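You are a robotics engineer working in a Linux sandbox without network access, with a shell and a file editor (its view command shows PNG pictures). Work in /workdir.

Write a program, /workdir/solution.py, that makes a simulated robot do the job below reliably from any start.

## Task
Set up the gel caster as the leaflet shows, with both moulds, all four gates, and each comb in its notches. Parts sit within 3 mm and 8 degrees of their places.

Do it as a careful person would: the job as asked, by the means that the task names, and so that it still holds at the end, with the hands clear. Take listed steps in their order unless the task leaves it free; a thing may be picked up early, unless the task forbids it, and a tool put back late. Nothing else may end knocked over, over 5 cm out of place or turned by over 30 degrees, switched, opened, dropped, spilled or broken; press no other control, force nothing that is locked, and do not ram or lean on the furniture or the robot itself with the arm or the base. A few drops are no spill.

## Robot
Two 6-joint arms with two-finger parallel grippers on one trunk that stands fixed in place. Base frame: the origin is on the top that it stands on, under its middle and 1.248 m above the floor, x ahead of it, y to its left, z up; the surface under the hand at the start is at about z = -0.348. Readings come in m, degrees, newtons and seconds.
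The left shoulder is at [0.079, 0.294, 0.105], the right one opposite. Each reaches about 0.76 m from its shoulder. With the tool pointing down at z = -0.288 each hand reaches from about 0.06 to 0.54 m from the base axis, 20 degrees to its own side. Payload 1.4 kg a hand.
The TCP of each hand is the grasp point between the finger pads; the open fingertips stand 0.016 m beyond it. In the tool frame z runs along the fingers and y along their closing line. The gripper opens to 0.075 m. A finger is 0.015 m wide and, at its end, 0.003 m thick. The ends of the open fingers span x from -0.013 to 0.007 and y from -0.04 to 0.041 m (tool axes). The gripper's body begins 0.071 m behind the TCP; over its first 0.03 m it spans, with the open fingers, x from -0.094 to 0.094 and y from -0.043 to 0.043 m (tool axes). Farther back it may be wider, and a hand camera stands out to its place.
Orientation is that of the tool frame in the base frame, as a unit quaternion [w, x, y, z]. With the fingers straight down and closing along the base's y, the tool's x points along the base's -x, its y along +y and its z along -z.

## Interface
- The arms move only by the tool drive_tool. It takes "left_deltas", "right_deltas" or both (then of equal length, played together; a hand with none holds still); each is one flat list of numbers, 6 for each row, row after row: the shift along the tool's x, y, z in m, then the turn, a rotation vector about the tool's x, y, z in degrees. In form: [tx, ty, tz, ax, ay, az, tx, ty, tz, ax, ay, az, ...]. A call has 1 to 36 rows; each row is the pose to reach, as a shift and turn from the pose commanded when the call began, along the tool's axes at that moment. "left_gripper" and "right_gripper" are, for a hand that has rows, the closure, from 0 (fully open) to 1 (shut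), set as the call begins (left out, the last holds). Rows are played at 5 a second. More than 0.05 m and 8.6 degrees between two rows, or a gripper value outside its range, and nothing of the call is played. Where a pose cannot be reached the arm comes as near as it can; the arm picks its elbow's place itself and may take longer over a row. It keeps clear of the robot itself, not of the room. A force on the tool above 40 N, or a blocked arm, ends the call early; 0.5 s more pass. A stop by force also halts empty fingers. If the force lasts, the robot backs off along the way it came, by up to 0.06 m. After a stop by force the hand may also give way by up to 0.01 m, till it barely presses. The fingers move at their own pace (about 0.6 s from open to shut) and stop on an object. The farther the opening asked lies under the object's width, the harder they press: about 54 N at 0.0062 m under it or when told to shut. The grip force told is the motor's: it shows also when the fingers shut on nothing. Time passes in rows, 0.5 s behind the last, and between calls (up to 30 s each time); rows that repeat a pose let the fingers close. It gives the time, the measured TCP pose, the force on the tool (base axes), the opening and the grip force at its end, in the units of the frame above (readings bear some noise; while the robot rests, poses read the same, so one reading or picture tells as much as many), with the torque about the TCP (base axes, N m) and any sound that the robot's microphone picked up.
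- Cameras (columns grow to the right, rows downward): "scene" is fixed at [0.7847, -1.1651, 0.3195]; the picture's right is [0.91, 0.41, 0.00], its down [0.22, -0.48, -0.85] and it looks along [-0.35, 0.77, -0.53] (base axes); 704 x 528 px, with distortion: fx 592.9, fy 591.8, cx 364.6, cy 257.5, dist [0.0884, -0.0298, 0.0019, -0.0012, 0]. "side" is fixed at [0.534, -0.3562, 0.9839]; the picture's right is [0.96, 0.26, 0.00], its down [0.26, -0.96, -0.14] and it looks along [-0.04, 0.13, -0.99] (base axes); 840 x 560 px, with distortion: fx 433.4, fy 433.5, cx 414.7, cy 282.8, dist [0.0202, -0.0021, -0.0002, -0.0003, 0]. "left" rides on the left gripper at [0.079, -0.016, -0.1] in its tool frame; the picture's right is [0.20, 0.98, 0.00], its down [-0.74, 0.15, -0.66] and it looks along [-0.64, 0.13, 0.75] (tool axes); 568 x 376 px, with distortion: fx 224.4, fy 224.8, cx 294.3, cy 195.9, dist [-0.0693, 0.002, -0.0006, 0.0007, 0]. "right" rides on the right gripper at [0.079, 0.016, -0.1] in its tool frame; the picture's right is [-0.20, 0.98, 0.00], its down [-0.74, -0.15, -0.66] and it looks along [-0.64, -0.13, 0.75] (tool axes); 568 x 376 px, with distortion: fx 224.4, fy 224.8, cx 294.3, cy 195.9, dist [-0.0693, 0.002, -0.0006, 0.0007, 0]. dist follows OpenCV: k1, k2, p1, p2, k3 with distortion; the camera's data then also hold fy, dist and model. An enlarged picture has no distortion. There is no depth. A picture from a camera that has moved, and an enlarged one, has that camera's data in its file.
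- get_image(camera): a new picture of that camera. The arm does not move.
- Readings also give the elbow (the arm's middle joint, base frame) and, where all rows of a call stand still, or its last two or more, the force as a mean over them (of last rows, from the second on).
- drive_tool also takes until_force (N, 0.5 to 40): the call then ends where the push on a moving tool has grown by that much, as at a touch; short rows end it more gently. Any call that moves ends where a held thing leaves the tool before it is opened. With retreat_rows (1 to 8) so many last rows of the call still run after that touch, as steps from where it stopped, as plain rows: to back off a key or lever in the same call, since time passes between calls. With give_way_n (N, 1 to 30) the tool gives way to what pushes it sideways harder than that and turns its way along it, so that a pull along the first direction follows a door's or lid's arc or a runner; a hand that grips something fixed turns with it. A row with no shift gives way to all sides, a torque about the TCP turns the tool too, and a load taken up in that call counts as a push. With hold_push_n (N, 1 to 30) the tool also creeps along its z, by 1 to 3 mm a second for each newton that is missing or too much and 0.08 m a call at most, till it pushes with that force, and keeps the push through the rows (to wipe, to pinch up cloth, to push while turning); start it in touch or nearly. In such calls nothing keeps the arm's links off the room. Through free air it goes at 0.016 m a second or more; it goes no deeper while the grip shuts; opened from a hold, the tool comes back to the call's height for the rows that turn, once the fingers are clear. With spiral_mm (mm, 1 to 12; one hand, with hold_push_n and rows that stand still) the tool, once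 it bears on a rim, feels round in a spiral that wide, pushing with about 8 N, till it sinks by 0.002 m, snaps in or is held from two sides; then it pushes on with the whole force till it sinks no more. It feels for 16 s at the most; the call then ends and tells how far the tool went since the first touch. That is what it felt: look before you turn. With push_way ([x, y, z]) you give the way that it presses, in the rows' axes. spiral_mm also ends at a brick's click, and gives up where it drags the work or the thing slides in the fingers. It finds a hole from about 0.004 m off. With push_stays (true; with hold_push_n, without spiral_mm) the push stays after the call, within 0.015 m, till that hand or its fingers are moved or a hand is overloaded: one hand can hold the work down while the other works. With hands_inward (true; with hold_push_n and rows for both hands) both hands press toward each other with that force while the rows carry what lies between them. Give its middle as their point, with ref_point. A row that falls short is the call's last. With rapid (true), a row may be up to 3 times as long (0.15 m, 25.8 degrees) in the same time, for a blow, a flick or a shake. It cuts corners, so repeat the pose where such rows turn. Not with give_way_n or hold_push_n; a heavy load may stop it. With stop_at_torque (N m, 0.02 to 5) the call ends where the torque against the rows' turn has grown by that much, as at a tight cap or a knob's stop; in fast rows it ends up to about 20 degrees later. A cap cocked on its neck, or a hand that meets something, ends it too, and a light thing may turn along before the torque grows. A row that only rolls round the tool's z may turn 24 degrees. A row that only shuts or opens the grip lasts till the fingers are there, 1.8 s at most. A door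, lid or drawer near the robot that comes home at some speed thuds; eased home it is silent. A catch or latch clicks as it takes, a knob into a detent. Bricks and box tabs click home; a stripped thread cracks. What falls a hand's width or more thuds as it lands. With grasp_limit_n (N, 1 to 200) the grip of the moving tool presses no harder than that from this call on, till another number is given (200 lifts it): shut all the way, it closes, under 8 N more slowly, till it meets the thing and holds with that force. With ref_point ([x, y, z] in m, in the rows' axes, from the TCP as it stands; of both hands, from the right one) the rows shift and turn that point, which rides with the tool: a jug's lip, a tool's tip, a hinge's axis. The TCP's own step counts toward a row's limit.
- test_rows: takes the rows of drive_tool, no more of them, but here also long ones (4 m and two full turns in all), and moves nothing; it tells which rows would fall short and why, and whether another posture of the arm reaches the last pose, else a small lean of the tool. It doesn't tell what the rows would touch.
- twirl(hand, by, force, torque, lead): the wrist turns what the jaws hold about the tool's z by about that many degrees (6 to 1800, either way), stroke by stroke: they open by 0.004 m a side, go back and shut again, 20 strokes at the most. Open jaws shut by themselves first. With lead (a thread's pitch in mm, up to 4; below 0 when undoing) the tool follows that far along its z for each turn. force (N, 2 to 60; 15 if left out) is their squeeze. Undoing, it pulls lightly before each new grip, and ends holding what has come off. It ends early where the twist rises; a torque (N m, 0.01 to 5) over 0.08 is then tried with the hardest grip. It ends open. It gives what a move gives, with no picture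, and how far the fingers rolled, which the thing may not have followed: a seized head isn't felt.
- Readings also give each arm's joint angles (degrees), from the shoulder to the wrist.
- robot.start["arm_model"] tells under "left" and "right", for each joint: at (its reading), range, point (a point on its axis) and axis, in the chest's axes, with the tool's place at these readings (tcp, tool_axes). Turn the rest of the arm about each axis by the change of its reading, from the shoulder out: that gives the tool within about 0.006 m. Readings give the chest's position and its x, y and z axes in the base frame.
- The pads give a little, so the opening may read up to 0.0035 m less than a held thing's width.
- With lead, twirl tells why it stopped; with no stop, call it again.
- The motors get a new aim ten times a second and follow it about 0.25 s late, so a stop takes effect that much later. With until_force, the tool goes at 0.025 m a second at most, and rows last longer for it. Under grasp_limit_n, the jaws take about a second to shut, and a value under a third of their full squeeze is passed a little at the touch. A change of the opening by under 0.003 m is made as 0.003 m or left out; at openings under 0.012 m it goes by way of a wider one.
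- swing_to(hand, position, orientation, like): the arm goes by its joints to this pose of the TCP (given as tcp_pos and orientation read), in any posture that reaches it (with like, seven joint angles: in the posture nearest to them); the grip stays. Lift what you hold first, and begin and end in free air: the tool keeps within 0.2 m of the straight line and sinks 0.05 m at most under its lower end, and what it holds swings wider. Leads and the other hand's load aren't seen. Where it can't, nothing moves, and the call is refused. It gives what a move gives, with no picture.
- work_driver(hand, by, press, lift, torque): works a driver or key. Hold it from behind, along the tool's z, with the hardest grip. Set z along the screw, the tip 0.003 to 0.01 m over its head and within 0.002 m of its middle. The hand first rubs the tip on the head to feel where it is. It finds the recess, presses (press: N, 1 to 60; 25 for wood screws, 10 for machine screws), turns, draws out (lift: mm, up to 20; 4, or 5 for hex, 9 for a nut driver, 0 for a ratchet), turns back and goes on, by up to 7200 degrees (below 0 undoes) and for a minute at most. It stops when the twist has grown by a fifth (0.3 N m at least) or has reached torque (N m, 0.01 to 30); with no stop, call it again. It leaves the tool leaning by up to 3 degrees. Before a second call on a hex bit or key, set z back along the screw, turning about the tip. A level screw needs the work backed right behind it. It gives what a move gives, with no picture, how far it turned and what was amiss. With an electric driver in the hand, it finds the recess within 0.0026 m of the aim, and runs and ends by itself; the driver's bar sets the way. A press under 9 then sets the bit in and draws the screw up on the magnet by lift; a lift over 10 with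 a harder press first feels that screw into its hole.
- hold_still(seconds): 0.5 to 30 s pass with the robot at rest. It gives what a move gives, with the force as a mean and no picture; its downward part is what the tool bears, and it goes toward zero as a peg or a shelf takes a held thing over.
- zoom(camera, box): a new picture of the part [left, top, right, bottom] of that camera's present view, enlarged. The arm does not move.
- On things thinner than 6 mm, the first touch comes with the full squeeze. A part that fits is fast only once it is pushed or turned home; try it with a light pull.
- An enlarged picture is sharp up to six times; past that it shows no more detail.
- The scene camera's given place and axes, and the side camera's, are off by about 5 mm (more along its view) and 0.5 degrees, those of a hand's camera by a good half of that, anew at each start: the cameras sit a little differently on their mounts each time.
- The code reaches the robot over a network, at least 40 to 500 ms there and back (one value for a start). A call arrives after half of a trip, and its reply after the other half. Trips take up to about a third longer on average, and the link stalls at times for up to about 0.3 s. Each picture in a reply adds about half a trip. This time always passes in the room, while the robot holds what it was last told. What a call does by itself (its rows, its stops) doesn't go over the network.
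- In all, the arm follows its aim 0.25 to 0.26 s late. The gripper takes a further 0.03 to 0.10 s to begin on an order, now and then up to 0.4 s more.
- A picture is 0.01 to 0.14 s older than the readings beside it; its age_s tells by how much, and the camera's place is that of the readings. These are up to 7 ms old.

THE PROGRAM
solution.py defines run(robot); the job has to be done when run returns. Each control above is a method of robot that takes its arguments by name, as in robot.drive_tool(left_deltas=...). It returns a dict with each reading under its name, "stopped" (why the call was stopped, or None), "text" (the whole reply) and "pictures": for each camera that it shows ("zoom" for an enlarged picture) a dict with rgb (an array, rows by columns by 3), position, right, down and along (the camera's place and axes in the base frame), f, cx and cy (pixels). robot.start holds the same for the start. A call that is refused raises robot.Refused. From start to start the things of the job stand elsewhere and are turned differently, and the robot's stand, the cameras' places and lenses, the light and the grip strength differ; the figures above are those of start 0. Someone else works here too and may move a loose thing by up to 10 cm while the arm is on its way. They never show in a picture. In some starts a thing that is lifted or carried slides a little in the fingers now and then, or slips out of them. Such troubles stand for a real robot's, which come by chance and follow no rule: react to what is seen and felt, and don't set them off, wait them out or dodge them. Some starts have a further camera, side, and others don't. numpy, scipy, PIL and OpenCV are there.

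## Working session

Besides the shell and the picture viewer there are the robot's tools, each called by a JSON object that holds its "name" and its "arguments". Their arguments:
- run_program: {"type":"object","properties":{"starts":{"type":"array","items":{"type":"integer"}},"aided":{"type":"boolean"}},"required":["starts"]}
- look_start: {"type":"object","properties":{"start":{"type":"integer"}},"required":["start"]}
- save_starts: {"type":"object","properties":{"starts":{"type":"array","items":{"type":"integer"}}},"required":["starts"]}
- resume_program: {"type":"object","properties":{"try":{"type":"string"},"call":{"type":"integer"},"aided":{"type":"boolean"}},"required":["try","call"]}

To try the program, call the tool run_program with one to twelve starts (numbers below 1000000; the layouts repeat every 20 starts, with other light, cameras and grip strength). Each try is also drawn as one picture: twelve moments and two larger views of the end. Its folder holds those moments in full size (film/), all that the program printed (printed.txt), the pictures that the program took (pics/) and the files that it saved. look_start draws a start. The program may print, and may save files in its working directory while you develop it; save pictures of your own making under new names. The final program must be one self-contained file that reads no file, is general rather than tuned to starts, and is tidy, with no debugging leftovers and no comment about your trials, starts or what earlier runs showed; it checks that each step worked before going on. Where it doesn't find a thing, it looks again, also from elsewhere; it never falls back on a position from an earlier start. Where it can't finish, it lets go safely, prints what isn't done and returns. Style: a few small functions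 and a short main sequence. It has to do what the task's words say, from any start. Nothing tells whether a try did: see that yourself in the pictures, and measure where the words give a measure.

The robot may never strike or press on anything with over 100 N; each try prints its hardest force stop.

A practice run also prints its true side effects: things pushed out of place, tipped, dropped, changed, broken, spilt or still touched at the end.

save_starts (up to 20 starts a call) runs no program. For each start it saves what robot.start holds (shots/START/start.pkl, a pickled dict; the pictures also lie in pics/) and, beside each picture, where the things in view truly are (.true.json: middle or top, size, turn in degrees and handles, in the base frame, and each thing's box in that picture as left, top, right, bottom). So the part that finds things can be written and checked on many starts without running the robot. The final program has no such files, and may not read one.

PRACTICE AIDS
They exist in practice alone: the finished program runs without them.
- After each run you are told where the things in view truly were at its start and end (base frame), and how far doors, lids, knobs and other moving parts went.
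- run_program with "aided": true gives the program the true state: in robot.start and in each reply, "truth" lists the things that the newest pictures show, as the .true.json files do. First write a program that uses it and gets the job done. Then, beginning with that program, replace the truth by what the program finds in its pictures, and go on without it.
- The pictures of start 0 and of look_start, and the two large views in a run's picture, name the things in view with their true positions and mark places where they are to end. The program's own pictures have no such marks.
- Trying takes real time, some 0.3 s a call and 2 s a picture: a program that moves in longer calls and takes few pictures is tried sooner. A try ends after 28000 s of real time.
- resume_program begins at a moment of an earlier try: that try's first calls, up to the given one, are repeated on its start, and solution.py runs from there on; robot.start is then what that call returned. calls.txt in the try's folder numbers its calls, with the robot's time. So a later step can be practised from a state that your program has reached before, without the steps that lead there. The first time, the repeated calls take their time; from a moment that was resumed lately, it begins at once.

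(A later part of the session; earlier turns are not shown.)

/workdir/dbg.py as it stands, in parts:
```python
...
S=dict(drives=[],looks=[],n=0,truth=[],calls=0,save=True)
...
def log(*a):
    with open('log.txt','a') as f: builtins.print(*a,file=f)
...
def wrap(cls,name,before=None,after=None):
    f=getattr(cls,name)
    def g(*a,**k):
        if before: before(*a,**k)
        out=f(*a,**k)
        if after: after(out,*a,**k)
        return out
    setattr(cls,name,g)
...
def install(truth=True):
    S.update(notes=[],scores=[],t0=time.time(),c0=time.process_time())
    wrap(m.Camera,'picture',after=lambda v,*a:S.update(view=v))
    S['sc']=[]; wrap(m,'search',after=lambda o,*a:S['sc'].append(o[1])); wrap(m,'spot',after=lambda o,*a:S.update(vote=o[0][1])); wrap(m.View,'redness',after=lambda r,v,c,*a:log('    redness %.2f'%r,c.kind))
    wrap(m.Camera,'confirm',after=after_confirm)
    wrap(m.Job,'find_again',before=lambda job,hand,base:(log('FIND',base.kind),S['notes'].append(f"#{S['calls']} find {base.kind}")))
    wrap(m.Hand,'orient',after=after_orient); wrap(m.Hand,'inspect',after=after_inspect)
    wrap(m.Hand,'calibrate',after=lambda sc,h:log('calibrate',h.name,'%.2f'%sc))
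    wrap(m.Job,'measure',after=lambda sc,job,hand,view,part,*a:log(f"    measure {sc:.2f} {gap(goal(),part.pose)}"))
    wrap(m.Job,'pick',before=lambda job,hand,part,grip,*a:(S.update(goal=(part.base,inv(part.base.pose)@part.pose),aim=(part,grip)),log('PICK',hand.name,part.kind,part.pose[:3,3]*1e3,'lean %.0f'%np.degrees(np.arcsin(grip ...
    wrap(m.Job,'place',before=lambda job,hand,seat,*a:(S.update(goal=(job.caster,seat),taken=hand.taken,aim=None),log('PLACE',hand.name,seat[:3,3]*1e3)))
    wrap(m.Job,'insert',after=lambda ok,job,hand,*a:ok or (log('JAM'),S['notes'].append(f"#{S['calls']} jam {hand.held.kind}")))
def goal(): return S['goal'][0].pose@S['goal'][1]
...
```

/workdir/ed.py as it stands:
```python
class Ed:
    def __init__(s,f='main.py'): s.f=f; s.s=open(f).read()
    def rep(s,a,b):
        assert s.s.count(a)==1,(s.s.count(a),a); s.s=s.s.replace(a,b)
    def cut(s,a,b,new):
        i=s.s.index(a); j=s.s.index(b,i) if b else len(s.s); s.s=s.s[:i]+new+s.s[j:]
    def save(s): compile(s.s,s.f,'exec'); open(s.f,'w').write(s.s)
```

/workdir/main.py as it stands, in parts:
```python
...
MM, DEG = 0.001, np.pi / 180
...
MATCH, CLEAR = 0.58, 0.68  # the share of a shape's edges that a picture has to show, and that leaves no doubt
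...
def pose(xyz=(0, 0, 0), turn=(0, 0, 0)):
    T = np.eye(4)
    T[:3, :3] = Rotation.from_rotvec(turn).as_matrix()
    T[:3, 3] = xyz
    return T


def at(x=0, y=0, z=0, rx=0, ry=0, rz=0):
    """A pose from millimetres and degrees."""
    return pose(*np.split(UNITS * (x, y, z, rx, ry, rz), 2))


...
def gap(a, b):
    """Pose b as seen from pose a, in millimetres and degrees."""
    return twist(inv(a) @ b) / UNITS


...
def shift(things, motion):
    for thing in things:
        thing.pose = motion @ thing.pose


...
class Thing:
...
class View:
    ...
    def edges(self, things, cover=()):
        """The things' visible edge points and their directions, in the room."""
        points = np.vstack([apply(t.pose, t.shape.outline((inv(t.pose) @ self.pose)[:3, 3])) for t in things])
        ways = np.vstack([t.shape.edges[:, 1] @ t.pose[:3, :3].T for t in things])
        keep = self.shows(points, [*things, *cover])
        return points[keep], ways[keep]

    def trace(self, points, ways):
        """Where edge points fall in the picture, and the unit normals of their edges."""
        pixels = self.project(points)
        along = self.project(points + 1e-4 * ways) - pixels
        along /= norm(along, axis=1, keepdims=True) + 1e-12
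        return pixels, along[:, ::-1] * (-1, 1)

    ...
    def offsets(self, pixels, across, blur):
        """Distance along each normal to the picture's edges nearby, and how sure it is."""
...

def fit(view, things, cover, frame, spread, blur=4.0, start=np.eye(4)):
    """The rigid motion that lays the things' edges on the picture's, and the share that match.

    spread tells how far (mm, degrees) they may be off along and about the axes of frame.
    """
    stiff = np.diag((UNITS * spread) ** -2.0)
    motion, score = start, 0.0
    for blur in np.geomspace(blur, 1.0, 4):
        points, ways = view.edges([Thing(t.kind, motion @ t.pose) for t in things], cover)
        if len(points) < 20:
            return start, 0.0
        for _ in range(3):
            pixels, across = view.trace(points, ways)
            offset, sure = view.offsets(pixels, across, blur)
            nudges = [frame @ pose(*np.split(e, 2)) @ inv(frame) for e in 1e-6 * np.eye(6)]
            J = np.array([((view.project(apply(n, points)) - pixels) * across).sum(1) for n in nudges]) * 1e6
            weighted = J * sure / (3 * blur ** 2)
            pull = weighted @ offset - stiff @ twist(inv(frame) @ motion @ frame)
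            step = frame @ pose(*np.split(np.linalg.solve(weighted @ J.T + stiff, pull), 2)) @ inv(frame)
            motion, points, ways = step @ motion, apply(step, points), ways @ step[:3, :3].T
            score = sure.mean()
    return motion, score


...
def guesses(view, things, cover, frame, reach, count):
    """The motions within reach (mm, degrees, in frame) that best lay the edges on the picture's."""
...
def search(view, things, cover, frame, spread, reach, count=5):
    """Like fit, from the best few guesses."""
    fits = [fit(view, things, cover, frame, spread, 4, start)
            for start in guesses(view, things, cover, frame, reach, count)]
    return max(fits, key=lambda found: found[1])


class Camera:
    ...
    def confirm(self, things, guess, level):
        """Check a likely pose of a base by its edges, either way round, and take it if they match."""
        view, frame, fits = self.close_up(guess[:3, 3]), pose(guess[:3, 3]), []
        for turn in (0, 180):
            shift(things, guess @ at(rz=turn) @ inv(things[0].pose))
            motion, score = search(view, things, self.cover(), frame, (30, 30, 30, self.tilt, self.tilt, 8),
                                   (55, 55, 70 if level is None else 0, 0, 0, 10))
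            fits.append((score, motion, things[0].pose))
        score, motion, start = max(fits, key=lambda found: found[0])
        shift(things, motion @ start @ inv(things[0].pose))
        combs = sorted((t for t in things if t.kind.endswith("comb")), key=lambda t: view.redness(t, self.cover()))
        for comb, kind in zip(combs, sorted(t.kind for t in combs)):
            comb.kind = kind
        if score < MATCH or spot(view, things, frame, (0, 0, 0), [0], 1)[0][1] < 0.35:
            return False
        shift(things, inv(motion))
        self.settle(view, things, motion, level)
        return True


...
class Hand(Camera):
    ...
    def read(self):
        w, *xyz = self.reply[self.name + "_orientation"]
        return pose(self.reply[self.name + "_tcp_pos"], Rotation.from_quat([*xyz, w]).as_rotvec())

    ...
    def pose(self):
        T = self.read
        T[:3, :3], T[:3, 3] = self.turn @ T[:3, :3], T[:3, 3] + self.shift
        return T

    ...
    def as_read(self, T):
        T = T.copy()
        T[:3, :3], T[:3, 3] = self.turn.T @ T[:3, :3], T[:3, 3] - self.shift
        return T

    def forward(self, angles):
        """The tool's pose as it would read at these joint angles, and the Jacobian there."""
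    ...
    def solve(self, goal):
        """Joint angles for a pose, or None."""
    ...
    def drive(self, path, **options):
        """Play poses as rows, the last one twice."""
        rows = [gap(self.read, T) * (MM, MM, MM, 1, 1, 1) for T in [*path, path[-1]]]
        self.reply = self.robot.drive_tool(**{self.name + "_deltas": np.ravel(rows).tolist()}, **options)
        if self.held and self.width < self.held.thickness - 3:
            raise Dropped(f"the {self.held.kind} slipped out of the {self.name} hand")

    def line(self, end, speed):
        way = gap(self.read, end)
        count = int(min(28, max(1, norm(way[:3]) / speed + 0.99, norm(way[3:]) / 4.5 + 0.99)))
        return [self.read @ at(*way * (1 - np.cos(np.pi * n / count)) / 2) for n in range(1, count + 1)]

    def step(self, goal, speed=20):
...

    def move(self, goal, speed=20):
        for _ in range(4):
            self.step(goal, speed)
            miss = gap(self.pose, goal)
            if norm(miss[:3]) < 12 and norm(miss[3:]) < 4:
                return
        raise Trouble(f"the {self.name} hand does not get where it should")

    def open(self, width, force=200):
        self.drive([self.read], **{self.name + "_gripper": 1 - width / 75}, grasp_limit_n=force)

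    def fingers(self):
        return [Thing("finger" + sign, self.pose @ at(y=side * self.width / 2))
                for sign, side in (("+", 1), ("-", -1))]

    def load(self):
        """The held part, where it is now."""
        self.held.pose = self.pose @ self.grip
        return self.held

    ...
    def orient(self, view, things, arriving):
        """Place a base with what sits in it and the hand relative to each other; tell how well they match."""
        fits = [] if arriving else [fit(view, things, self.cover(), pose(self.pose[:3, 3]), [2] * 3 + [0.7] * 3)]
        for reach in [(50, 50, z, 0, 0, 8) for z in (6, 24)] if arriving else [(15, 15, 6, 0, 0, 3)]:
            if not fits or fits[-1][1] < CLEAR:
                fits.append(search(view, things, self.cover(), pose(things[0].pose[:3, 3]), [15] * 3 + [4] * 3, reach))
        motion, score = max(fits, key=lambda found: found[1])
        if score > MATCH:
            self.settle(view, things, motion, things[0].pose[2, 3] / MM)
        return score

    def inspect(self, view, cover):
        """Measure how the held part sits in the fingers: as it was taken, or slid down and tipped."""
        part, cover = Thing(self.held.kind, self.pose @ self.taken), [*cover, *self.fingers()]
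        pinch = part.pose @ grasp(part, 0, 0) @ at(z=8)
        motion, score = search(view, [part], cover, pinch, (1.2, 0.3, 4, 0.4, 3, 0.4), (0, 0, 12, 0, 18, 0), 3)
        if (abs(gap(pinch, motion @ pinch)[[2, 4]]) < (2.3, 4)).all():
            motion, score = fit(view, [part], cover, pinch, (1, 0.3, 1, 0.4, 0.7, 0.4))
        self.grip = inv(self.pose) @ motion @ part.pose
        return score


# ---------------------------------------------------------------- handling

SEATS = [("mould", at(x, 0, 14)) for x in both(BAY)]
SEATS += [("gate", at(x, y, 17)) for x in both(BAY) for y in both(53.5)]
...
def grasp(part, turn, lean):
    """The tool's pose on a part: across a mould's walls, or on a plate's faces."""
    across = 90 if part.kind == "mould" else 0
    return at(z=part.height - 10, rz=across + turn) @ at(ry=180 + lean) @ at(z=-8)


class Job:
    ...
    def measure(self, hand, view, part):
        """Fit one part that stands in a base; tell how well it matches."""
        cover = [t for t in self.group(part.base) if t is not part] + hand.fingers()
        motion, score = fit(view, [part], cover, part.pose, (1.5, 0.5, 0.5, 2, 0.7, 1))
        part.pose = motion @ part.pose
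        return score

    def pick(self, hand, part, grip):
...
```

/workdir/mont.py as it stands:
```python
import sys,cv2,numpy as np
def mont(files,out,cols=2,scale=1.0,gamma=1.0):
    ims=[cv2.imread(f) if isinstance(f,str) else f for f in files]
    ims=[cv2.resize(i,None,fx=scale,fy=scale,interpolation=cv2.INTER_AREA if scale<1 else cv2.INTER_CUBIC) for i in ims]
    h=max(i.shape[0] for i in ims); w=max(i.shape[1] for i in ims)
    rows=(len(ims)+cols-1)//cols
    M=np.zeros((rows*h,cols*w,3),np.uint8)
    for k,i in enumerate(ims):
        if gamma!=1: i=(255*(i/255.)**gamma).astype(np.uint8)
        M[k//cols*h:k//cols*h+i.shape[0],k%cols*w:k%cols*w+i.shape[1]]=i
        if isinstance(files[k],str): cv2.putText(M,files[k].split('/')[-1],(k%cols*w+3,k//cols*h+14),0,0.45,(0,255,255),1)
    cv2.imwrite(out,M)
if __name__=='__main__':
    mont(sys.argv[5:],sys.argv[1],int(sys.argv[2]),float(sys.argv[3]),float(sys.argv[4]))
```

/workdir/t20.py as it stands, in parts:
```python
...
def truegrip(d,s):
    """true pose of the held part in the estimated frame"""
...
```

View /workdir/v/m.png

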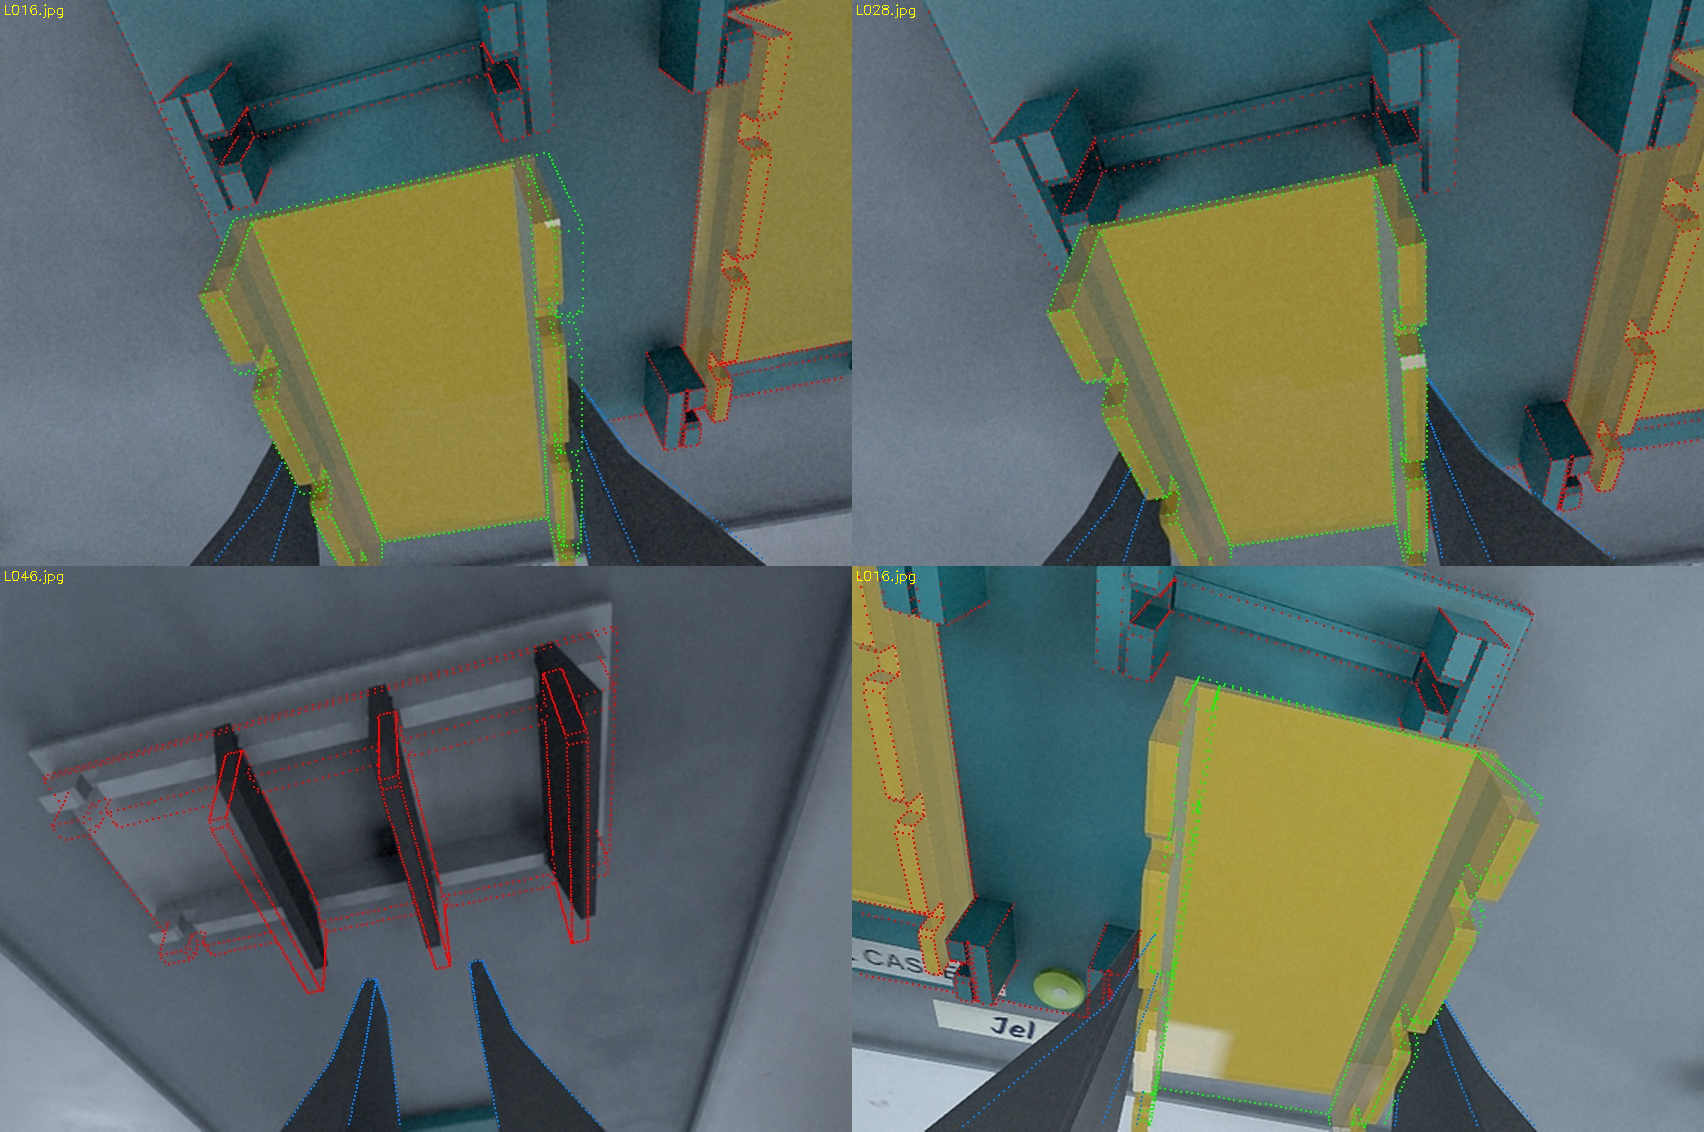

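```bash
cd /workdir && cat > t27.py <<'E'
from t11 import *
from main import *
import main
for f in ('124/L016','124/L018','124/L020','124/L030','116/L016','116/L017','116/L018','116/L019'):
    d=load('runs/019_start'+f+'.pkl'); view=d['view']
    part=Thing(d['held'],d['pose']@d['taken']); cover=d['fingers']+d['grp']
    pinch = part.pose @ grasp(part, 0, 0) @ at(z=8)
    mo,sc=search(view,d['fingers'],[],d['pose'],(.3,3,.3,.1,.1,.1),(0,4,0,0,0,0)); line=f+' fing %.1f %.2f'%(gap(d['pose'],mo@d['pose'])[1],sc)
    for sp,reach,n in (((1,1.5,1,.4,.7,.4),(0,4,0,0,0,0),3),((1.2,1.5,4,.4,3,.4),(0,4,12,0,18,0),5)):
        mo,sc=search(view,[part],cover,pinch,sp,reach,n)
        line+=f' | {gap(pinch,mo@pinch)} {sc:.2f}'
    print(line)
for f in ('L046','L047','L048'):
    d=load('runs/019_start111/'+f+'.pkl'); view=d['view']; th=d['grp']; fr=pose(th[0].pose[:3,3])
    print(f,[t.kind for t in th])
    for z in (6,24):
      for st in guesses(view,th,d['fingers'],fr,(50,50,z,0,0,8),5):
        mo,sc=fit(view,th,d['fingers'],fr,[15]*3+[4]*3,4,st)
        print('  ',z,gap(fr,st@fr),gap(fr,mo@fr),'%.2f'%sc)
    break
E
python3 t27.py; grep "gate rack sc" runs/019_start111/log.txt | cut -c1-150 | head -9
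```

```text
124/L016 fing -0.8 0.59 | [-0.2 -1.8 0.1 0.1 -0.1 -0.4] 0.78 | [-0.2 -1.8 0.1 0.1 -0.1 -0.4] 0.78
124/L018 fing -0.7 0.55 | [-0.1 -1.8 -0.5 -0.0 1.0 0.1] 0.53 | [0.6 -1.8 -0.0 0.1 10.5 -0.5] 0.81
124/L020 fing -0.6 0.56 | [-0.6 -1.9 -0.6 -0.3 1.0 0.5] 0.47 | [1.0 -1.8 0.0 0.2 14.3 -0.4] 0.81
124/L030 fing -0.7 0.53 | [0.2 -1.7 -2.9 0.5 0.7 0.7] 0.61 | [-0.3 -1.8 -3.9 0.2 2.1 0.7] 0.81
116/L016 fing 1.6 0.54 | [0.1 -3.2 -0.2 0.2 0.2 -0.5] 0.80 | [0.1 -3.2 -0.2 0.2 0.2 -0.5] 0.80
116/L017 fing -4.0 0.50 | [0.1 -3.2 -0.2 0.2 0.1 -0.5] 0.78 | [0.1 -3.2 -0.2 0.2 0.1 -0.5] 0.78
116/L018 fing -3.9 0.52 | [-0.1 -3.2 -0.2 0.2 -2.5 -0.4] 0.80 | [-0.1 -3.2 -0.2 0.2 -2.5 -0.4] 0.80
116/L019 fing -4.0 0.50 | [-0.0 -3.2 -0.2 0.1 -2.5 -0.4] 0.78 | [-0.0 -3.2 -0.2 0.1 -2.6 -0.4] 0.78
L046 ['gate rack', 'gate', 'gate', 'gate']
   6 [1.8 -5.6 -6.0 0.0 0.0 0.0] [1.1 -5.4 -4.6 0.4 -0.2 -0.6] 0.57
   6 [44.6 -7.4 -6.0 0.0 0.0 0.0] [45.5 -6.8 -6.6 1.2 -0.3 -0.6] 0.43
   6 [-42.9 -3.7 -3.0 0.0 0.0 0.0] [-42.8 -3.9 -3.2 -0.5 -0.6 -0.8] 0.44
   6 [39.3 -7.4 -6.0 0.0 0.0 0.0] [40.9 -5.0 -8.9 2.2 0.3 -0.4] 0.37
   6 [1.8 13.0 -3.0 0.0 0.0 0.0] [2.7 13.6 -4.2 -1.0 -1.0 -1.4] 0.31
   24 [1.8 -5.6 -5.3 0.0 0.0 0.0] [1.1 -5.4 -4.5 0.4 -0.2 -0.6] 0.57
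   24 [44.6 -7.4 -5.3 0.0 0.0 0.0] [45.5 -6.8 -6.5 1.1 -0.4 -0.7] 0.43
   24 [3.6 1.9 -21.3 0.0 0.0 0.0] [3.6 3.4 -22.9 0.7 0.1 -0.2] 0.46
   24 [-42.9 -3.7 -2.7 0.0 0.0 0.0] [-42.8 -3.9 -3.2 -0.5 -0.6 -0.8] 0.44
   24 [-41.1 1.9 -16.0 0.0 0.0 0.0] [-42.7 -0.3 -11.0 -0.7 1.4 -0.2] 0.37
 L25 #97 r gate rack sc 0.77 corr [3.9 -0.2 -1.5] base [391.2 -278.4 -93.2] hand [-4.7 -8.5 -60.9 -0.4 -0.7 -3.1]
 L26 #99 r gate rack sc 0.75 corr [4.1 0.0 -1.4] base [390.6 -277.7 -93.0] hand [-2.7 -1.6 -25.4 -0.4 -1.0 -1.1]
 L27 #101 r gate rack sc 0.73 corr [3.8 0.2 -1.5] base [390.6 -277.7 -93.0] hand [0.7 -0.2 0.2 0.3 -0.1 0.4]
 L46 #155 r gate rack sc 0.57 corr [-0.5 -0.2 -2.1] base [390.6 -277.7 -93.0] hand [-10.5 0.5 -56.3 -0.1 0.8 1.0]
 L47 #164 r gate rack sc 0.61 corr [4.4 -0.4 -1.4] base [391.1 -283.3 -93.9] hand [-10.2 -8.4 -60.2 -0.9 0.8 -2.2]
 L48 #166 r gate rack sc 0.53 corr [4.4 -0.4 -1.4] base [391.1 -283.3 -93.9] hand [-8.6 2.3 -25.4 -0.9 -0.7 -1.3]
 L49 #176 r gate rack sc 0.60 corr [4.5 -0.6 -1.5] base [390.7 -283.4 -93.7] hand [-10.1 -11.5 -57.9 0.2 1.3 -2.0]
 L50 #178 r gate rack sc 0.53 corr [4.5 -0.6 -1.5] base [390.7 -283.4 -93.7] hand [-8.0 2.1 -24.7 -0.9 -0.8 -1.1]
 L51 #188 r gate rack sc 0.59 corr [4.0 -0.2 -1.7] base [391.4 -281.8 -93.5] hand [-5.3 -13.4 -57.5 0.2 0.3 -2.0]
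```

```bash
cd /workdir && cat > t28.py <<'E'
from t11 import *
from main import *
import sys
for i,f in enumerate(sys.argv[1:]):
    d=load(f); view=d['view']; th=d['grp']; fr=pose(th[0].pose[:3,3])
    mo,sc=search(view,th,d['fingers'],fr,[15]*3+[4]*3,(15,15,6,0,0,3)); shift(th,mo)
    P,W=view.edges(th,d['fingers']); px,ac=view.trace(P,W); off,sure=view.offsets(px,ac,1.0)
    img=cv2.resize((255*(view.rgb[:,:,::-1]/255.)**0.6).astype(np.uint8),None,fx=1.5,fy=1.5,interpolation=cv2.INTER_CUBIC)
    for (u,v),s in zip(px,sure):
        x,y=int(u*1.5),int(v*1.5); img[y:y+2,x:x+2]=(0,255,0) if s>0.4 else (0,0,255)
    cv2.imwrite(f'v/s{i}.png',img); print(f,sc,view.rgb.mean())
E
python3 t28.py runs/019_start111/L025.pkl runs/019_start111/L048.pkl; python3 mont.py v/m.png 2 1 1 v/s0.png v/s1.png
```

```text
runs/019_start111/L025.pkl 0.7717867107272186 77.17221921271216
runs/019_start111/L048.pkl 0.5283732153010701 55.848194605297564
```

View /workdir/v/m.png

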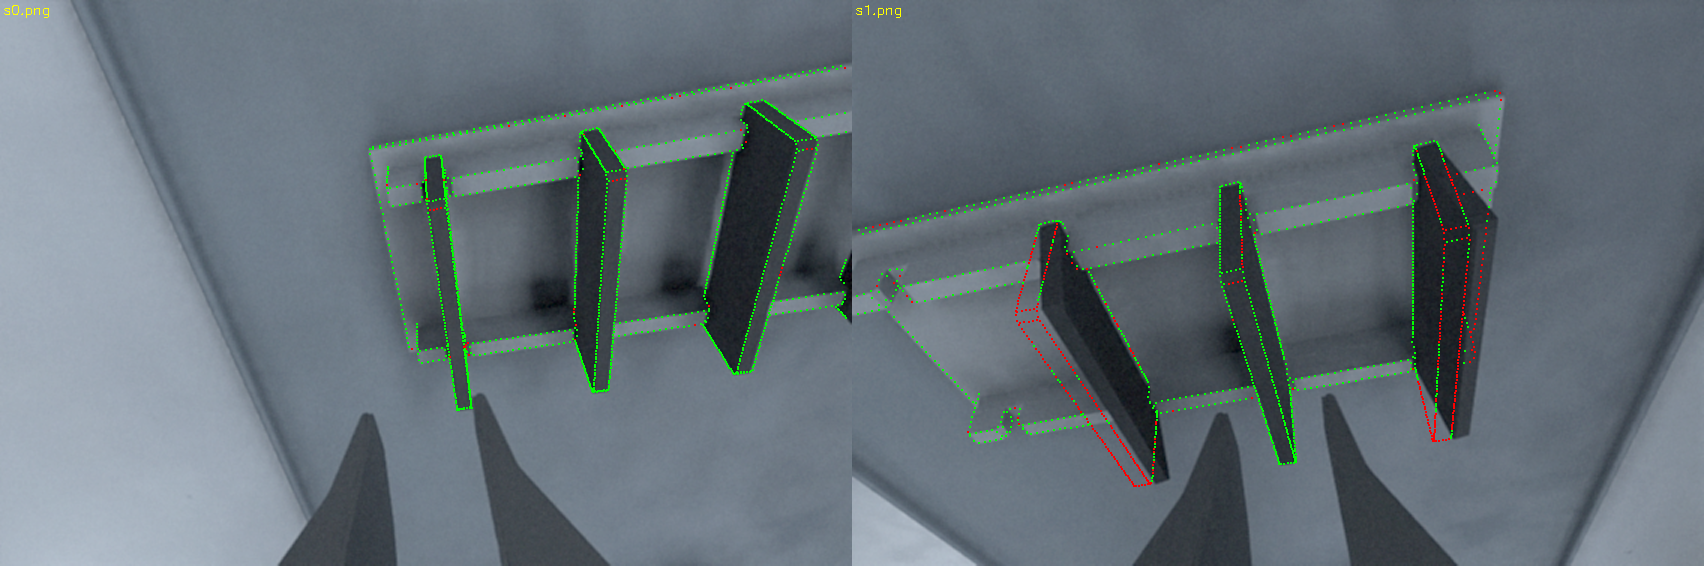

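```bash
cd /workdir && cat > t24.py <<'E'
import pickle, glob, sys, dbg
from main import *
from t20 import truegrip
from t11 import load
rows=[]
def srch(view,things,cover,frame,spread,reach,count):
    return max((fit(view,things,cover,frame,spread,4,st) for st in [np.eye(4)]+guesses(view,things,cover,frame,reach,count)),key=lambda f:f[1])
for run in sys.argv[2:]:
    s=int(run.split('start')[1]); n=0
    for f in sorted(glob.glob(run+'/L*.pkl')):
        d=pickle.load(open(f,'rb'))
        if not d['held'] or d['group'][0][0]!='caster': n=0; continue
        n+=1
        if n==1: t0=d['taken']
        if n not in (2,5): continue
        d=load(f); T,tilt=truegrip(d,s); h={'gate':17,'mould':15}.get(d['held'],5.5)
        part=Thing(d['held'],d['pose']@t0); cover=d['fingers']+d['grp']; fr=part.pose@grasp(part,0,0)@at(z=8); r=[]
        for sp,reach,c in (((1,.3,1,.4,.7,.4),None,0),((1,1.5,1,.4,.7,.4),(0,4,0,0,0,0),2),((1.2,1.5,4,.4,3,.4),(0,4,12,0,18,0),4)):
            mo,sc=srch(d['view'],[part],cover,fr,sp,reach,c) if reach else fit(d['view'],[part],cover,fr,sp)
            P=mo@part.pose
            e=gap(P@at(z=h),T@at(z=h)); g=gap(fr,mo@fr); r.append([*e[:3],tilt-np.degrees(np.arccos(min(1,P[2,2]))),sc,g[1],g[2],g[4]])
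        rows.append((s,f[-8:-4],d['held'],n,np.array(r)))
pickle.dump(rows,open(sys.argv[1],'wb'))
E
(python3 t24.py v/r1.pkl runs/018_start111 runs/019_start{111,113,114,116,117,118} & python3 t24.py v/r2.pkl runs/018_start123 runs/019_start{123,124,129,131,139}; wait) 2>&1 | tail -3
cat > t25.py <<'E'
import pickle,numpy as np
np.set_printoptions(precision=2,suppress=True,linewidth=200)
rows=pickle.load(open('v/r1.pkl','rb'))+pickle.load(open('v/r2.pkl','rb'))
odd=lambda r:abs(r[2,5])>1.2 or abs(r[2,6])>2.3 or abs(r[2,7])>4
for s,L,kind,n,r in rows:
    if odd(r) and n==2: print(s,L,kind[:5],*['| %.2f y%.1f z%.1f r%.1f e%.1f %.1f %.1f %.1f'%(*x[4:],*x[:4]) for x in r[1:]])
for kind in ('mould','gate','comb'):
    a=np.array([r[4] for r in rows if kind in r[2] and not odd(r[4])])
    print(kind,len(a))
    for k in range(a.shape[1]): print('  ',k,'rms',np.sqrt((a[:,k,:4]**2).mean(0)),'max',abs(a[:,k,:4]).max(0),'dsc max %.2f'%((a[:,k,4]-a[:,1,4]).max()),'sc min %.2f'%a[:,k,4].min())
E
python3 t25.py
```

```text
111 L041 gate | 0.70 y0.7 z1.7 r-0.7 e1.7 -0.6 -3.0 -1.5 | 0.73 y0.3 z3.9 r-3.1 e0.5 -0.2 -0.9 0.8
111 L016 mould | 0.77 y-0.1 z4.7 r-1.2 e-0.2 0.5 -0.3 -0.2 | 0.77 y-0.1 z4.7 r-1.2 e-0.2 0.5 -0.2 -0.2
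116 L017 mould | 0.78 y-3.2 z-0.2 r0.1 e-0.2 -0.0 -0.9 -0.3 | 0.78 y-3.2 z-0.2 r0.1 e-0.2 -0.0 -0.9 -0.3
118 L056 gate | 0.72 y0.2 z-1.1 r0.2 e0.7 -0.8 -0.5 0.0 | 0.72 y0.6 z-3.9 r-0.6 e1.9 -1.2 -3.4 0.3
123 L030 gate | 0.64 y0.5 z1.8 r0.1 e2.0 -0.1 -2.8 -1.3 | 0.67 y-0.0 z4.5 r-1.1 e-0.0 0.4 -0.2 -0.1
123 L066 gate | 0.68 y0.6 z2.0 r-0.6 e0.2 -0.4 -3.5 -1.4 | 0.70 y-0.1 z6.0 r-1.8 e-1.4 0.2 0.5 -0.3
123 L088 gate | 0.68 y-0.2 z0.7 r-0.0 e-1.9 0.1 1.4 -0.3 | 0.68 y-0.5 z2.4 r-0.1 e-2.7 0.4 3.2 -0.2
123 L099 coars | 0.80 y0.8 z1.4 r1.0 e-2.3 -1.1 -2.4 0.5 | 0.81 y0.6 z2.7 r3.0 e-1.2 -0.8 -1.1 -0.6
123 L077 coars | 0.81 y0.4 z-0.9 r0.0 e-0.3 0.1 -0.9 0.1 | 0.82 y0.7 z-2.6 r0.5 e-0.9 -0.3 -2.6 0.7
124 L017 mould | 0.79 y-1.8 z0.0 r0.2 e0.1 -0.1 -0.1 0.1 | 0.79 y-1.8 z0.0 r0.2 e0.1 -0.1 -0.1 0.1
129 L016 mould | 0.80 y0.1 z3.0 r1.0 e-0.3 -0.1 0.1 0.0 | 0.80 y0.1 z3.0 r1.0 e-0.3 -0.1 0.2 0.0
129 L038 gate | 0.71 y0.5 z1.3 r0.7 e-0.7 -0.5 -2.6 2.1 | 0.72 y0.1 z3.6 r2.1 e0.3 -0.1 -0.2 0.8
131 L005 mould | 0.56 y0.0 z-0.7 r1.2 e-0.2 -2.4 -0.2 -1.1 | 0.59 y1.0 z-7.9 r1.2 e0.7 -2.5 -7.3 -1.1
131 L112 coars | 0.79 y-0.3 z-1.0 r0.1 e-0.2 1.1 0.5 -0.5 | 0.80 y-0.6 z-2.9 r-0.4 e0.4 1.4 -1.5 -0.3
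mould 42
   0 rms [0.35 0.3  0.52 0.43] max [0.66 0.69 1.27 1.01] dsc max 0.00 sc min 0.61
   1 rms [0.35 0.32 0.52 0.44] max [0.66 0.97 1.27 1.02] dsc max 0.00 sc min 0.62
   2 rms [0.35 0.36 0.52 0.45] max [0.66 1.48 1.27 1.31] dsc max 0.00 sc min 0.60
gate 69
   0 rms [0.58 0.41 0.66 0.42] max [1.78 1.02 1.57 0.94] dsc max 0.00 sc min 0.62
   1 rms [0.63 0.41 0.69 0.42] max [1.86 1.05 1.71 0.92] dsc max 0.00 sc min 0.63
   2 rms [0.79 0.45 1.19 0.64] max [2.09 1.24 3.24 1.8 ] dsc max 0.02 sc min 0.63
comb 54
   0 rms [0.58 0.53 0.72 0.56] max [2.   1.31 2.65 1.74] dsc max 0.01 sc min 0.71
   1 rms [0.68 0.59 0.92 0.53] max [2.31 1.56 3.77 1.56] dsc max 0.00 sc min 0.71
   2 rms [0.77 0.7  1.5  0.55] max [1.8  1.39 2.93 0.97] dsc max 0.02 sc min 0.72
```

```bash
cd /workdir && sed -n '/PICK/,$p' runs/019_start131/log.txt | cut -c1-150 | sed -n 6,38p | grep -v '^   #.*rows [3-9]'; cat > t27.py <<'E'
from t11 import *
from main import *
for f in ('131/L004','131/L005','131/L007'):
    d=load('runs/019_start'+f+'.pkl'); view=d['view']
    part=Thing(d['held'],d['pose']@d['taken']); cover=d['fingers']+d['grp']
    pinch = part.pose @ grasp(part, 0, 0) @ at(z=8); line=f
    for sp,reach,n in (((1,1.5,1,.4,.7,.4),(0,4,0,0,0,0),3),((3,1.5,4,.4,3,.4),(4,4,12,0,18,0),5),((3,1.5,4,2,3,2),(4,4,6,0,6,4),5)):
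        t=__import__('time').time(); mo,sc=search(view,[part],cover,pinch,sp,reach,n)
        line+=f" | {gap(pinch,mo@pinch)} {sc:.2f} {__import__('time').time()-t:.1f}s"
    print(line)
E
python3 t27.py
```

```text
 L2 #34 r mould sc 0.77 corr [3.1 -0.9 -1.3] base [401.8 -153.2 86.8] hand [-5.6 -2.2 -25.4 -0.4 -0.2 -1.3]
 L3 #36 r mould sc 0.78 corr [2.9 -0.8 -1.2] base [401.3 -152.2 87.0] hand [-0.6 -2.4 0.5 0.2 0.1 0.2]
   #37 t50 r rows 2 d [-0.0 0.0 0.0 -0.0 -0.0 -0.0] F [1.6 -0.2 2.4] w 57.7 g 18  
PLACE right [-56.0 0.0 14.0]
 L4 #42 r caster sc 0.74 corr [0.5 -0.7 -1.4] base [403.9 44.5 87.1]
    held 0.69 [-13.1 -3.5 49.6 0.1 0.7 4.0] slid [-0.0 -3.0 0.5 -0.2 0.1 0.1]
 L5 #44 r caster sc 0.74 corr [0.5 -1.0 -1.5] base [403.1 44.4 87.0]
    held 0.58 [2.0 -6.7 30.6 -4.7 -0.0 -0.1] slid [-0.1 -4.1 2.2 -4.9 -0.0 -0.1]
 L6 #46 r caster sc 0.73 corr [0.3 -0.8 -1.6] base [402.9 43.3 86.9]
    held 0.57 [3.8 0.4 27.6 2.8 -1.0 0.2] slid [0.0 -1.3 0.8 -1.2 -0.1 0.3]
 L7 #48 r caster sc 0.72 corr [0.8 -1.2 -1.8] base [402.6 43.6 87.1]
    held 0.58 [-3.8 4.0 28.1 1.8 1.0 0.1] slid [-0.0 -0.3 0.5 -0.0 -0.1 0.1]
 L8 #50 r caster sc 0.74 corr [0.5 -0.9 -1.4] base [403.2 44.4 87.1]
    held 0.58 [-1.3 -2.8 30.0 -3.6 -0.1 -0.1] slid [-0.1 -4.0 1.7 -4.1 -0.0 -0.1]
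 L9 #52 r caster sc 0.75 corr [0.4 -0.8 -1.7] base [402.5 44.2 86.9]
    held 0.57 [3.5 -0.4 28.0 1.6 -0.7 0.1] slid [0.1 -0.9 0.9 -1.4 -0.2 0.2]
 L10 #54 r caster sc 0.74 corr [0.6 -0.9 -1.4] base [403.4 44.0 87.0]
    held 0.56 [-2.8 2.7 28.4 0.4 0.5 0.3] slid [0.0 -1.9 0.7 -2.0 -0.2 0.2]
 L11 #56 r caster sc 0.73 corr [0.8 -1.2 -1.8] base [403.0 44.3 87.1]
    held 0.60 [0.1 -3.7 21.2 -3.3 0.8 -0.6] slid [-0.1 -4.1 1.7 -4.7 -0.1 -0.1]
131/L004 | [3.0 0.0 -0.5 -0.1 0.2 -0.1] 0.69 0.1s | [3.2 0.0 -0.4 0.0 0.0 -0.0] 0.78 0.2s | [3.2 0.0 -0.4 0.0 0.0 -0.0] 0.78 0.2s
131/L005 | [0.8 0.0 -0.7 0.0 1.2 -0.3] 0.56 0.1s | [3.2 0.0 -0.5 0.1 -0.1 -0.0] 0.79 0.2s | [3.2 0.0 -0.5 0.1 -0.1 -0.0] 0.79 0.2s
131/L007 | [0.3 0.1 -0.5 0.1 0.0 -0.1] 0.58 0.1s | [3.2 0.1 -0.4 0.1 0.0 -0.0] 0.79 0.3s | [3.2 0.1 -0.4 0.1 0.0 -0.0] 0.79 0.2s
```

```bash
cd /workdir && cat > t29.py <<'E'
import pickle, glob, sys, dbg
from main import *
from t20 import truegrip
tot=0
for run in sys.argv[1:]:
    s=int(run.split('start')[1]); n=0; out=[]; acc=[]
    def flush():
        global acc,tot
        if acc:
            tot+=1; a=np.array([x[2] for x in acc]); m=np.median(a,0)
            if norm(m[:3])>2.2: out.append(f"{acc[0][0]} {acc[0][1][:4]} {m}"+(' var' if np.ptp(a[:,:3],axis=0).max()>3 else ''))
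        acc=[]
    for f in sorted(glob.glob(run+'/L*.pkl')):
        d=pickle.load(open(f,'rb'))
        if not d['held'] or d['group'][0][0]!='caster': flush(); n=0; continue
        n+=1
        if n==1: t0=d['taken']
        if n>4 or not d['truth']: continue
        T,tilt=truegrip(d,s); h={'gate':17,'mould':15}.get(d['held'],5.5)
        part=Thing(d['held'],d['pose']@t0); fr=part.pose@grasp(part,0,0)
        if (fr[:3,0]@d['pose'][:3,0])<0: fr=fr@at(rz=180)
        acc.append((f[-8:-4],d['held'],np.r_[fr[:3,:3].T@((T@at(z=h))[:3,3]-(part.pose@at(z=h))[:3,3])/MM,tilt-np.degrees(np.arccos(min(1,part.pose[2,2])))]))
    flush(); print(s,out)
print(tot)
E
python3 t29.py runs/018_* runs/019_*
```

```text
102 []
104 []
105 []
107 []
108 []
110 []
111 ['L040 gate [0.3 -0.1 5.6 -2.3]']
123 ['L029 gate [-0.5 -0.2 4.5 -1.3]', 'L065 gate [0.9 0.2 5.9 -2.0]', 'L098 coar [-0.5 0.1 3.7 0.3]']
111 ['L015 moul [-0.7 0.2 4.9 -1.2]']
113 []
114 []
116 ['L016 moul [-0.1 -2.9 0.5 0.0]']
117 ['L016 moul [-2.7 0.3 0.2 -0.2]']
118 []
123 ['L103 fine [-0.7 0.0 4.6 -0.4]']
124 []
129 ['L015 moul [-0.2 -0.3 3.0 -0.3]', 'L037 gate [0.1 0.0 3.7 -0.5] var']
131 ['L004 moul [-3.6 -0.2 -0.5 -0.1]']
139 []
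23 []
167
```

```bash
cd /workdir && cp main.py main_v4.py && cat > e3.py <<'E'
from ed import Ed
e=Ed()
e.rep('''    """Like fit, from the best few guesses."""
    fits = [fit(view, things, cover, frame, spread, 4, start)
            for start in guesses(view, things, cover, frame, reach, count)]
    return max(fits, key=lambda found: found[1])
''','''    """Like fit, from where the things are and from the best few guesses."""
    return best_fit(fit(view, things, cover, frame, spread, start)
                    for start in [np.eye(4), *guesses(view, things, cover, frame, reach, count)])


def best_fit(fits):
    return max(fits, key=lambda found: found[1])


def fit_lean(view, part, cover):
    """Fit one part that stands in notches, where it may lean."""
    return search(view, [part], cover, part.pose @ at(z=3), (1.5, 0.5, 0.5, 3, 0.7, 1), (0, 0, 0, 9, 0, 0), 2)


def refine(view, things, cover, motion, score):
    """Where the fit of a base is doubtful, let each of its parts lean, and keep that if it matches better."""
    if score > CLEAR:
        return motion, score
    trial = [Thing(t.kind, motion @ t.pose) for t in things]
    for part in trial[1:]:
        shift([part], fit_lean(view, part, [*cover, *(t for t in trial if t is not part)])[0])
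    nudge, better = fit(view, trial, cover, pose(trial[0].pose[:3, 3]), [2] * 3 + [0.7] * 3)
    if better < max(MATCH, score) + 0.03:
        return motion, score
    for thing, tried in zip(things, trial):
        thing.pose = inv(motion) @ tried.pose
    return nudge @ motion, better
''')
e.rep("def fit(view, things, cover, frame, spread, blur=4.0, start=np.eye(4)):","def fit(view, things, cover, frame, spread, start=np.eye(4)):")
e.rep("for blur in np.geomspace(blur, 1.0, 4):","for blur in np.geomspace(4, 1, 4):")
e.rep('''    if len(points) < 20:
        return [np.eye(4)]''','''    if len(points) < 20:
        return []''')
e.rep('''            fits.append((score, motion, things[0].pose))
        score, motion, start = max(fits, key=lambda found: found[0])
        shift(things, motion @ start @ inv(things[0].pose))
''','''            fits.append((motion, score, things[0].pose))
        motion, score, start = best_fit(fits)
        shift(things, start @ inv(things[0].pose))
        motion, score = refine(view, things, self.cover(), motion, score)
        shift(things, motion)
''')
e.rep('''        motion, score = max(fits, key=lambda found: found[1])
        if score > MATCH:''','''        motion, score = refine(view, things, self.cover(), *best_fit(fits))
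        if score > MATCH:''')
e.cut('    def inspect(self, view, cover):','\n\n# ---------------------------------------------------------------- handling','''    def inspect(self, view, cover):
        """Measure how the held part sits in the fingers: as it was taken, slid down and tipped, or any way."""
        part, cover = Thing(self.held.kind, self.pose @ self.taken), [*cover, *self.fingers()]
        pinch = part.pose @ grasp(part, 0, 0) @ at(z=8)
        firm = fit(view, [part], cover, pinch, (1, 0.3, 1, 0.4, 0.7, 0.4))
        slid = search(view, [part], cover, pinch, (1.2, 0.3, 4, 0.4, 3, 0.4), (0, 0, 12, 0, 18, 0), 3)
        free = search(view, [part], cover, pinch, (3, 2, 4, 0.4, 3, 0.4), (6, 4, 12, 0, 18, 0), 3)
        _, _, down, _, tip, _ = gap(pinch, slid[0] @ pinch)
        favour = 0.01 if down > 2.3 or abs(tip) > 4 else -0.03
        motion, score = best_fit([firm, (slid[0], slid[1] + favour), (free[0], free[1] - 0.04)])
        self.grip = inv(self.pose) @ motion @ part.pose
        return score
''')
e.rep('''        way = gap(self.read, end)
        count = int(min(28, max(1, norm(way[:3]) / speed + 0.99, norm(way[3:]) / 4.5 + 0.99)))
        return [self.read @ at(*way * (1 - np.cos(np.pi * n / count)) / 2) for n in range(1, count + 1)]
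''','''        """Poses that lead smoothly to an end as it would read, or as far toward it as one call goes."""
        way = gap(self.read, end)
        rows = max(norm(way[:3]) / speed, norm(way[3:]) / 4.5, 1)
        way, count = way * min(1, 28 / rows), min(28, int(rows + 0.99))
        return [self.read @ at(*way * (1 - np.cos(np.pi * n / count)) / 2) for n in range(1, count + 1)]
''')
e.rep('''    def move(self, goal, speed=20):
''','''    def move(self, goal, speed=20):
        """Step to a pose till the hand is there; a wide turn goes round the way that the joints allow."""
        ends = [self.solve(T) for T in (self.pose, goal)]
        if norm(gap(self.pose, goal)[3:]) > 120 and not any(angles is None for angles in ends):
            halfway = self.forward(np.mean(ends, 0))[0]
            halfway[:3, 3] = (self.read + self.as_read(goal))[:3, 3] / 2
            self.drive(self.line(halfway, speed))
''')
e.rep('''        if self.held and self.width < self.held.thickness - 3:
            raise''','''        if self.held and (self.width < self.held.thickness - 3 or "left the tool" in str(self.reply["stopped"])):
            raise''')
e.rep('''        motion, score = fit(view, [part], cover, part.pose, (1.5, 0.5, 0.5, 2, 0.7, 1))
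        part.pose = motion @ part.pose
        return score
''','''        motion, score = fit_lean(view, part, cover)
        if score < MATCH:
            motion, score = search(view, [part], cover, part.pose @ at(z=10), (4, 4, 8, 4, 8, 4), (8, 8, 14, 0, 20, 0))
        if score > MATCH:
            shift([part], motion)
        return score
''')
e.save()
s=open('dbg.py').read()
s=s.replace("""wrap(m.Job,'insert'""","""wrap(m,'refine',after=lambda o,v,t,c,mo,sc:o[1]>sc and (log('    refined %.2f -> %.2f'%(sc,o[1])),S['notes'].append('refined %s %.2f>%.2f'%(t[0].kind,sc,o[1]))))
    wrap(m.Job,'insert'""")
open('dbg.py','w').write(s)
E
python3 e3.py; cat > t27.py <<'E'
from t11 import *
from main import *
import time
for f in ('L046','L048','L050'):
    d=load('runs/019_start111/'+f+'.pkl'); view=d['view']; th=d['grp']; fr=pose(th[0].pose[:3,3]); old=[t.pose for t in th]
    t=time.time(); mo,sc=search(view,th,d['fingers'],fr,[15]*3+[4]*3,(50,50,6,0,0,8)); m2,s2=refine(view,th,d['fingers'],mo,sc)
    print(f,'%.2f %.2f'%(sc,s2),[gap(a,t.pose) for a,t in zip(old[1:],th[1:])],'%.1fs'%(time.time()-t))
    th=[Thing(k,T) for k,T in d['group']]
    print('  false:',[ '%.2f>%.2f'%(s,refine(view,[Thing(k,T) for k,T in d['group']],d['fingers'],m,s)[1]) for st in guesses(view,th,d['fingers'],fr,(50,50,24,0,0,8),6) for m,s in [fit(view,th,d['fingers'],fr,[15]*3+[4]*3,st)]])
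E
python3 t27.py
```

```text
L046 0.57 0.76 [array([-0.6, 0.2, -0.2, 9.8, 0.2, -0.1]), array([-0.3, 0.2, -0.1, -0.0, -0.0, 0.0]), array([-0.4, 0.8, 0.1, 11.0, 0.1, -0.1])] 1.5s
  false: ['0.57>0.76', '0.43>0.43', '0.46>0.46', '0.44>0.44', '0.37>0.37', '0.36>0.36']
L048 0.53 0.76 [array([-1.1, 0.1, -0.5, 9.7, 0.5, -0.2]), array([-0.5, 0.2, -0.3, 0.2, 0.1, -0.0]), array([-0.7, 1.0, -0.2, 11.5, 0.2, -0.2])] 2.1s
  false: ['0.53>0.76', '0.47>0.47', '0.44>0.44', '0.43>0.43', '0.40>0.40', '0.44>0.44']
L050 0.53 0.76 [array([-1.1, 0.1, -0.5, 9.8, 0.4, -0.2]), array([-0.5, 0.3, -0.3, 0.2, 0.2, -0.0]), array([-0.7, 1.0, -0.2, 11.5, 0.1, -0.2])] 2.2s
  false: ['0.53>0.76', '0.48>0.48', '0.36>0.36', '0.44>0.44', '0.48>0.48', '0.33>0.33']
```

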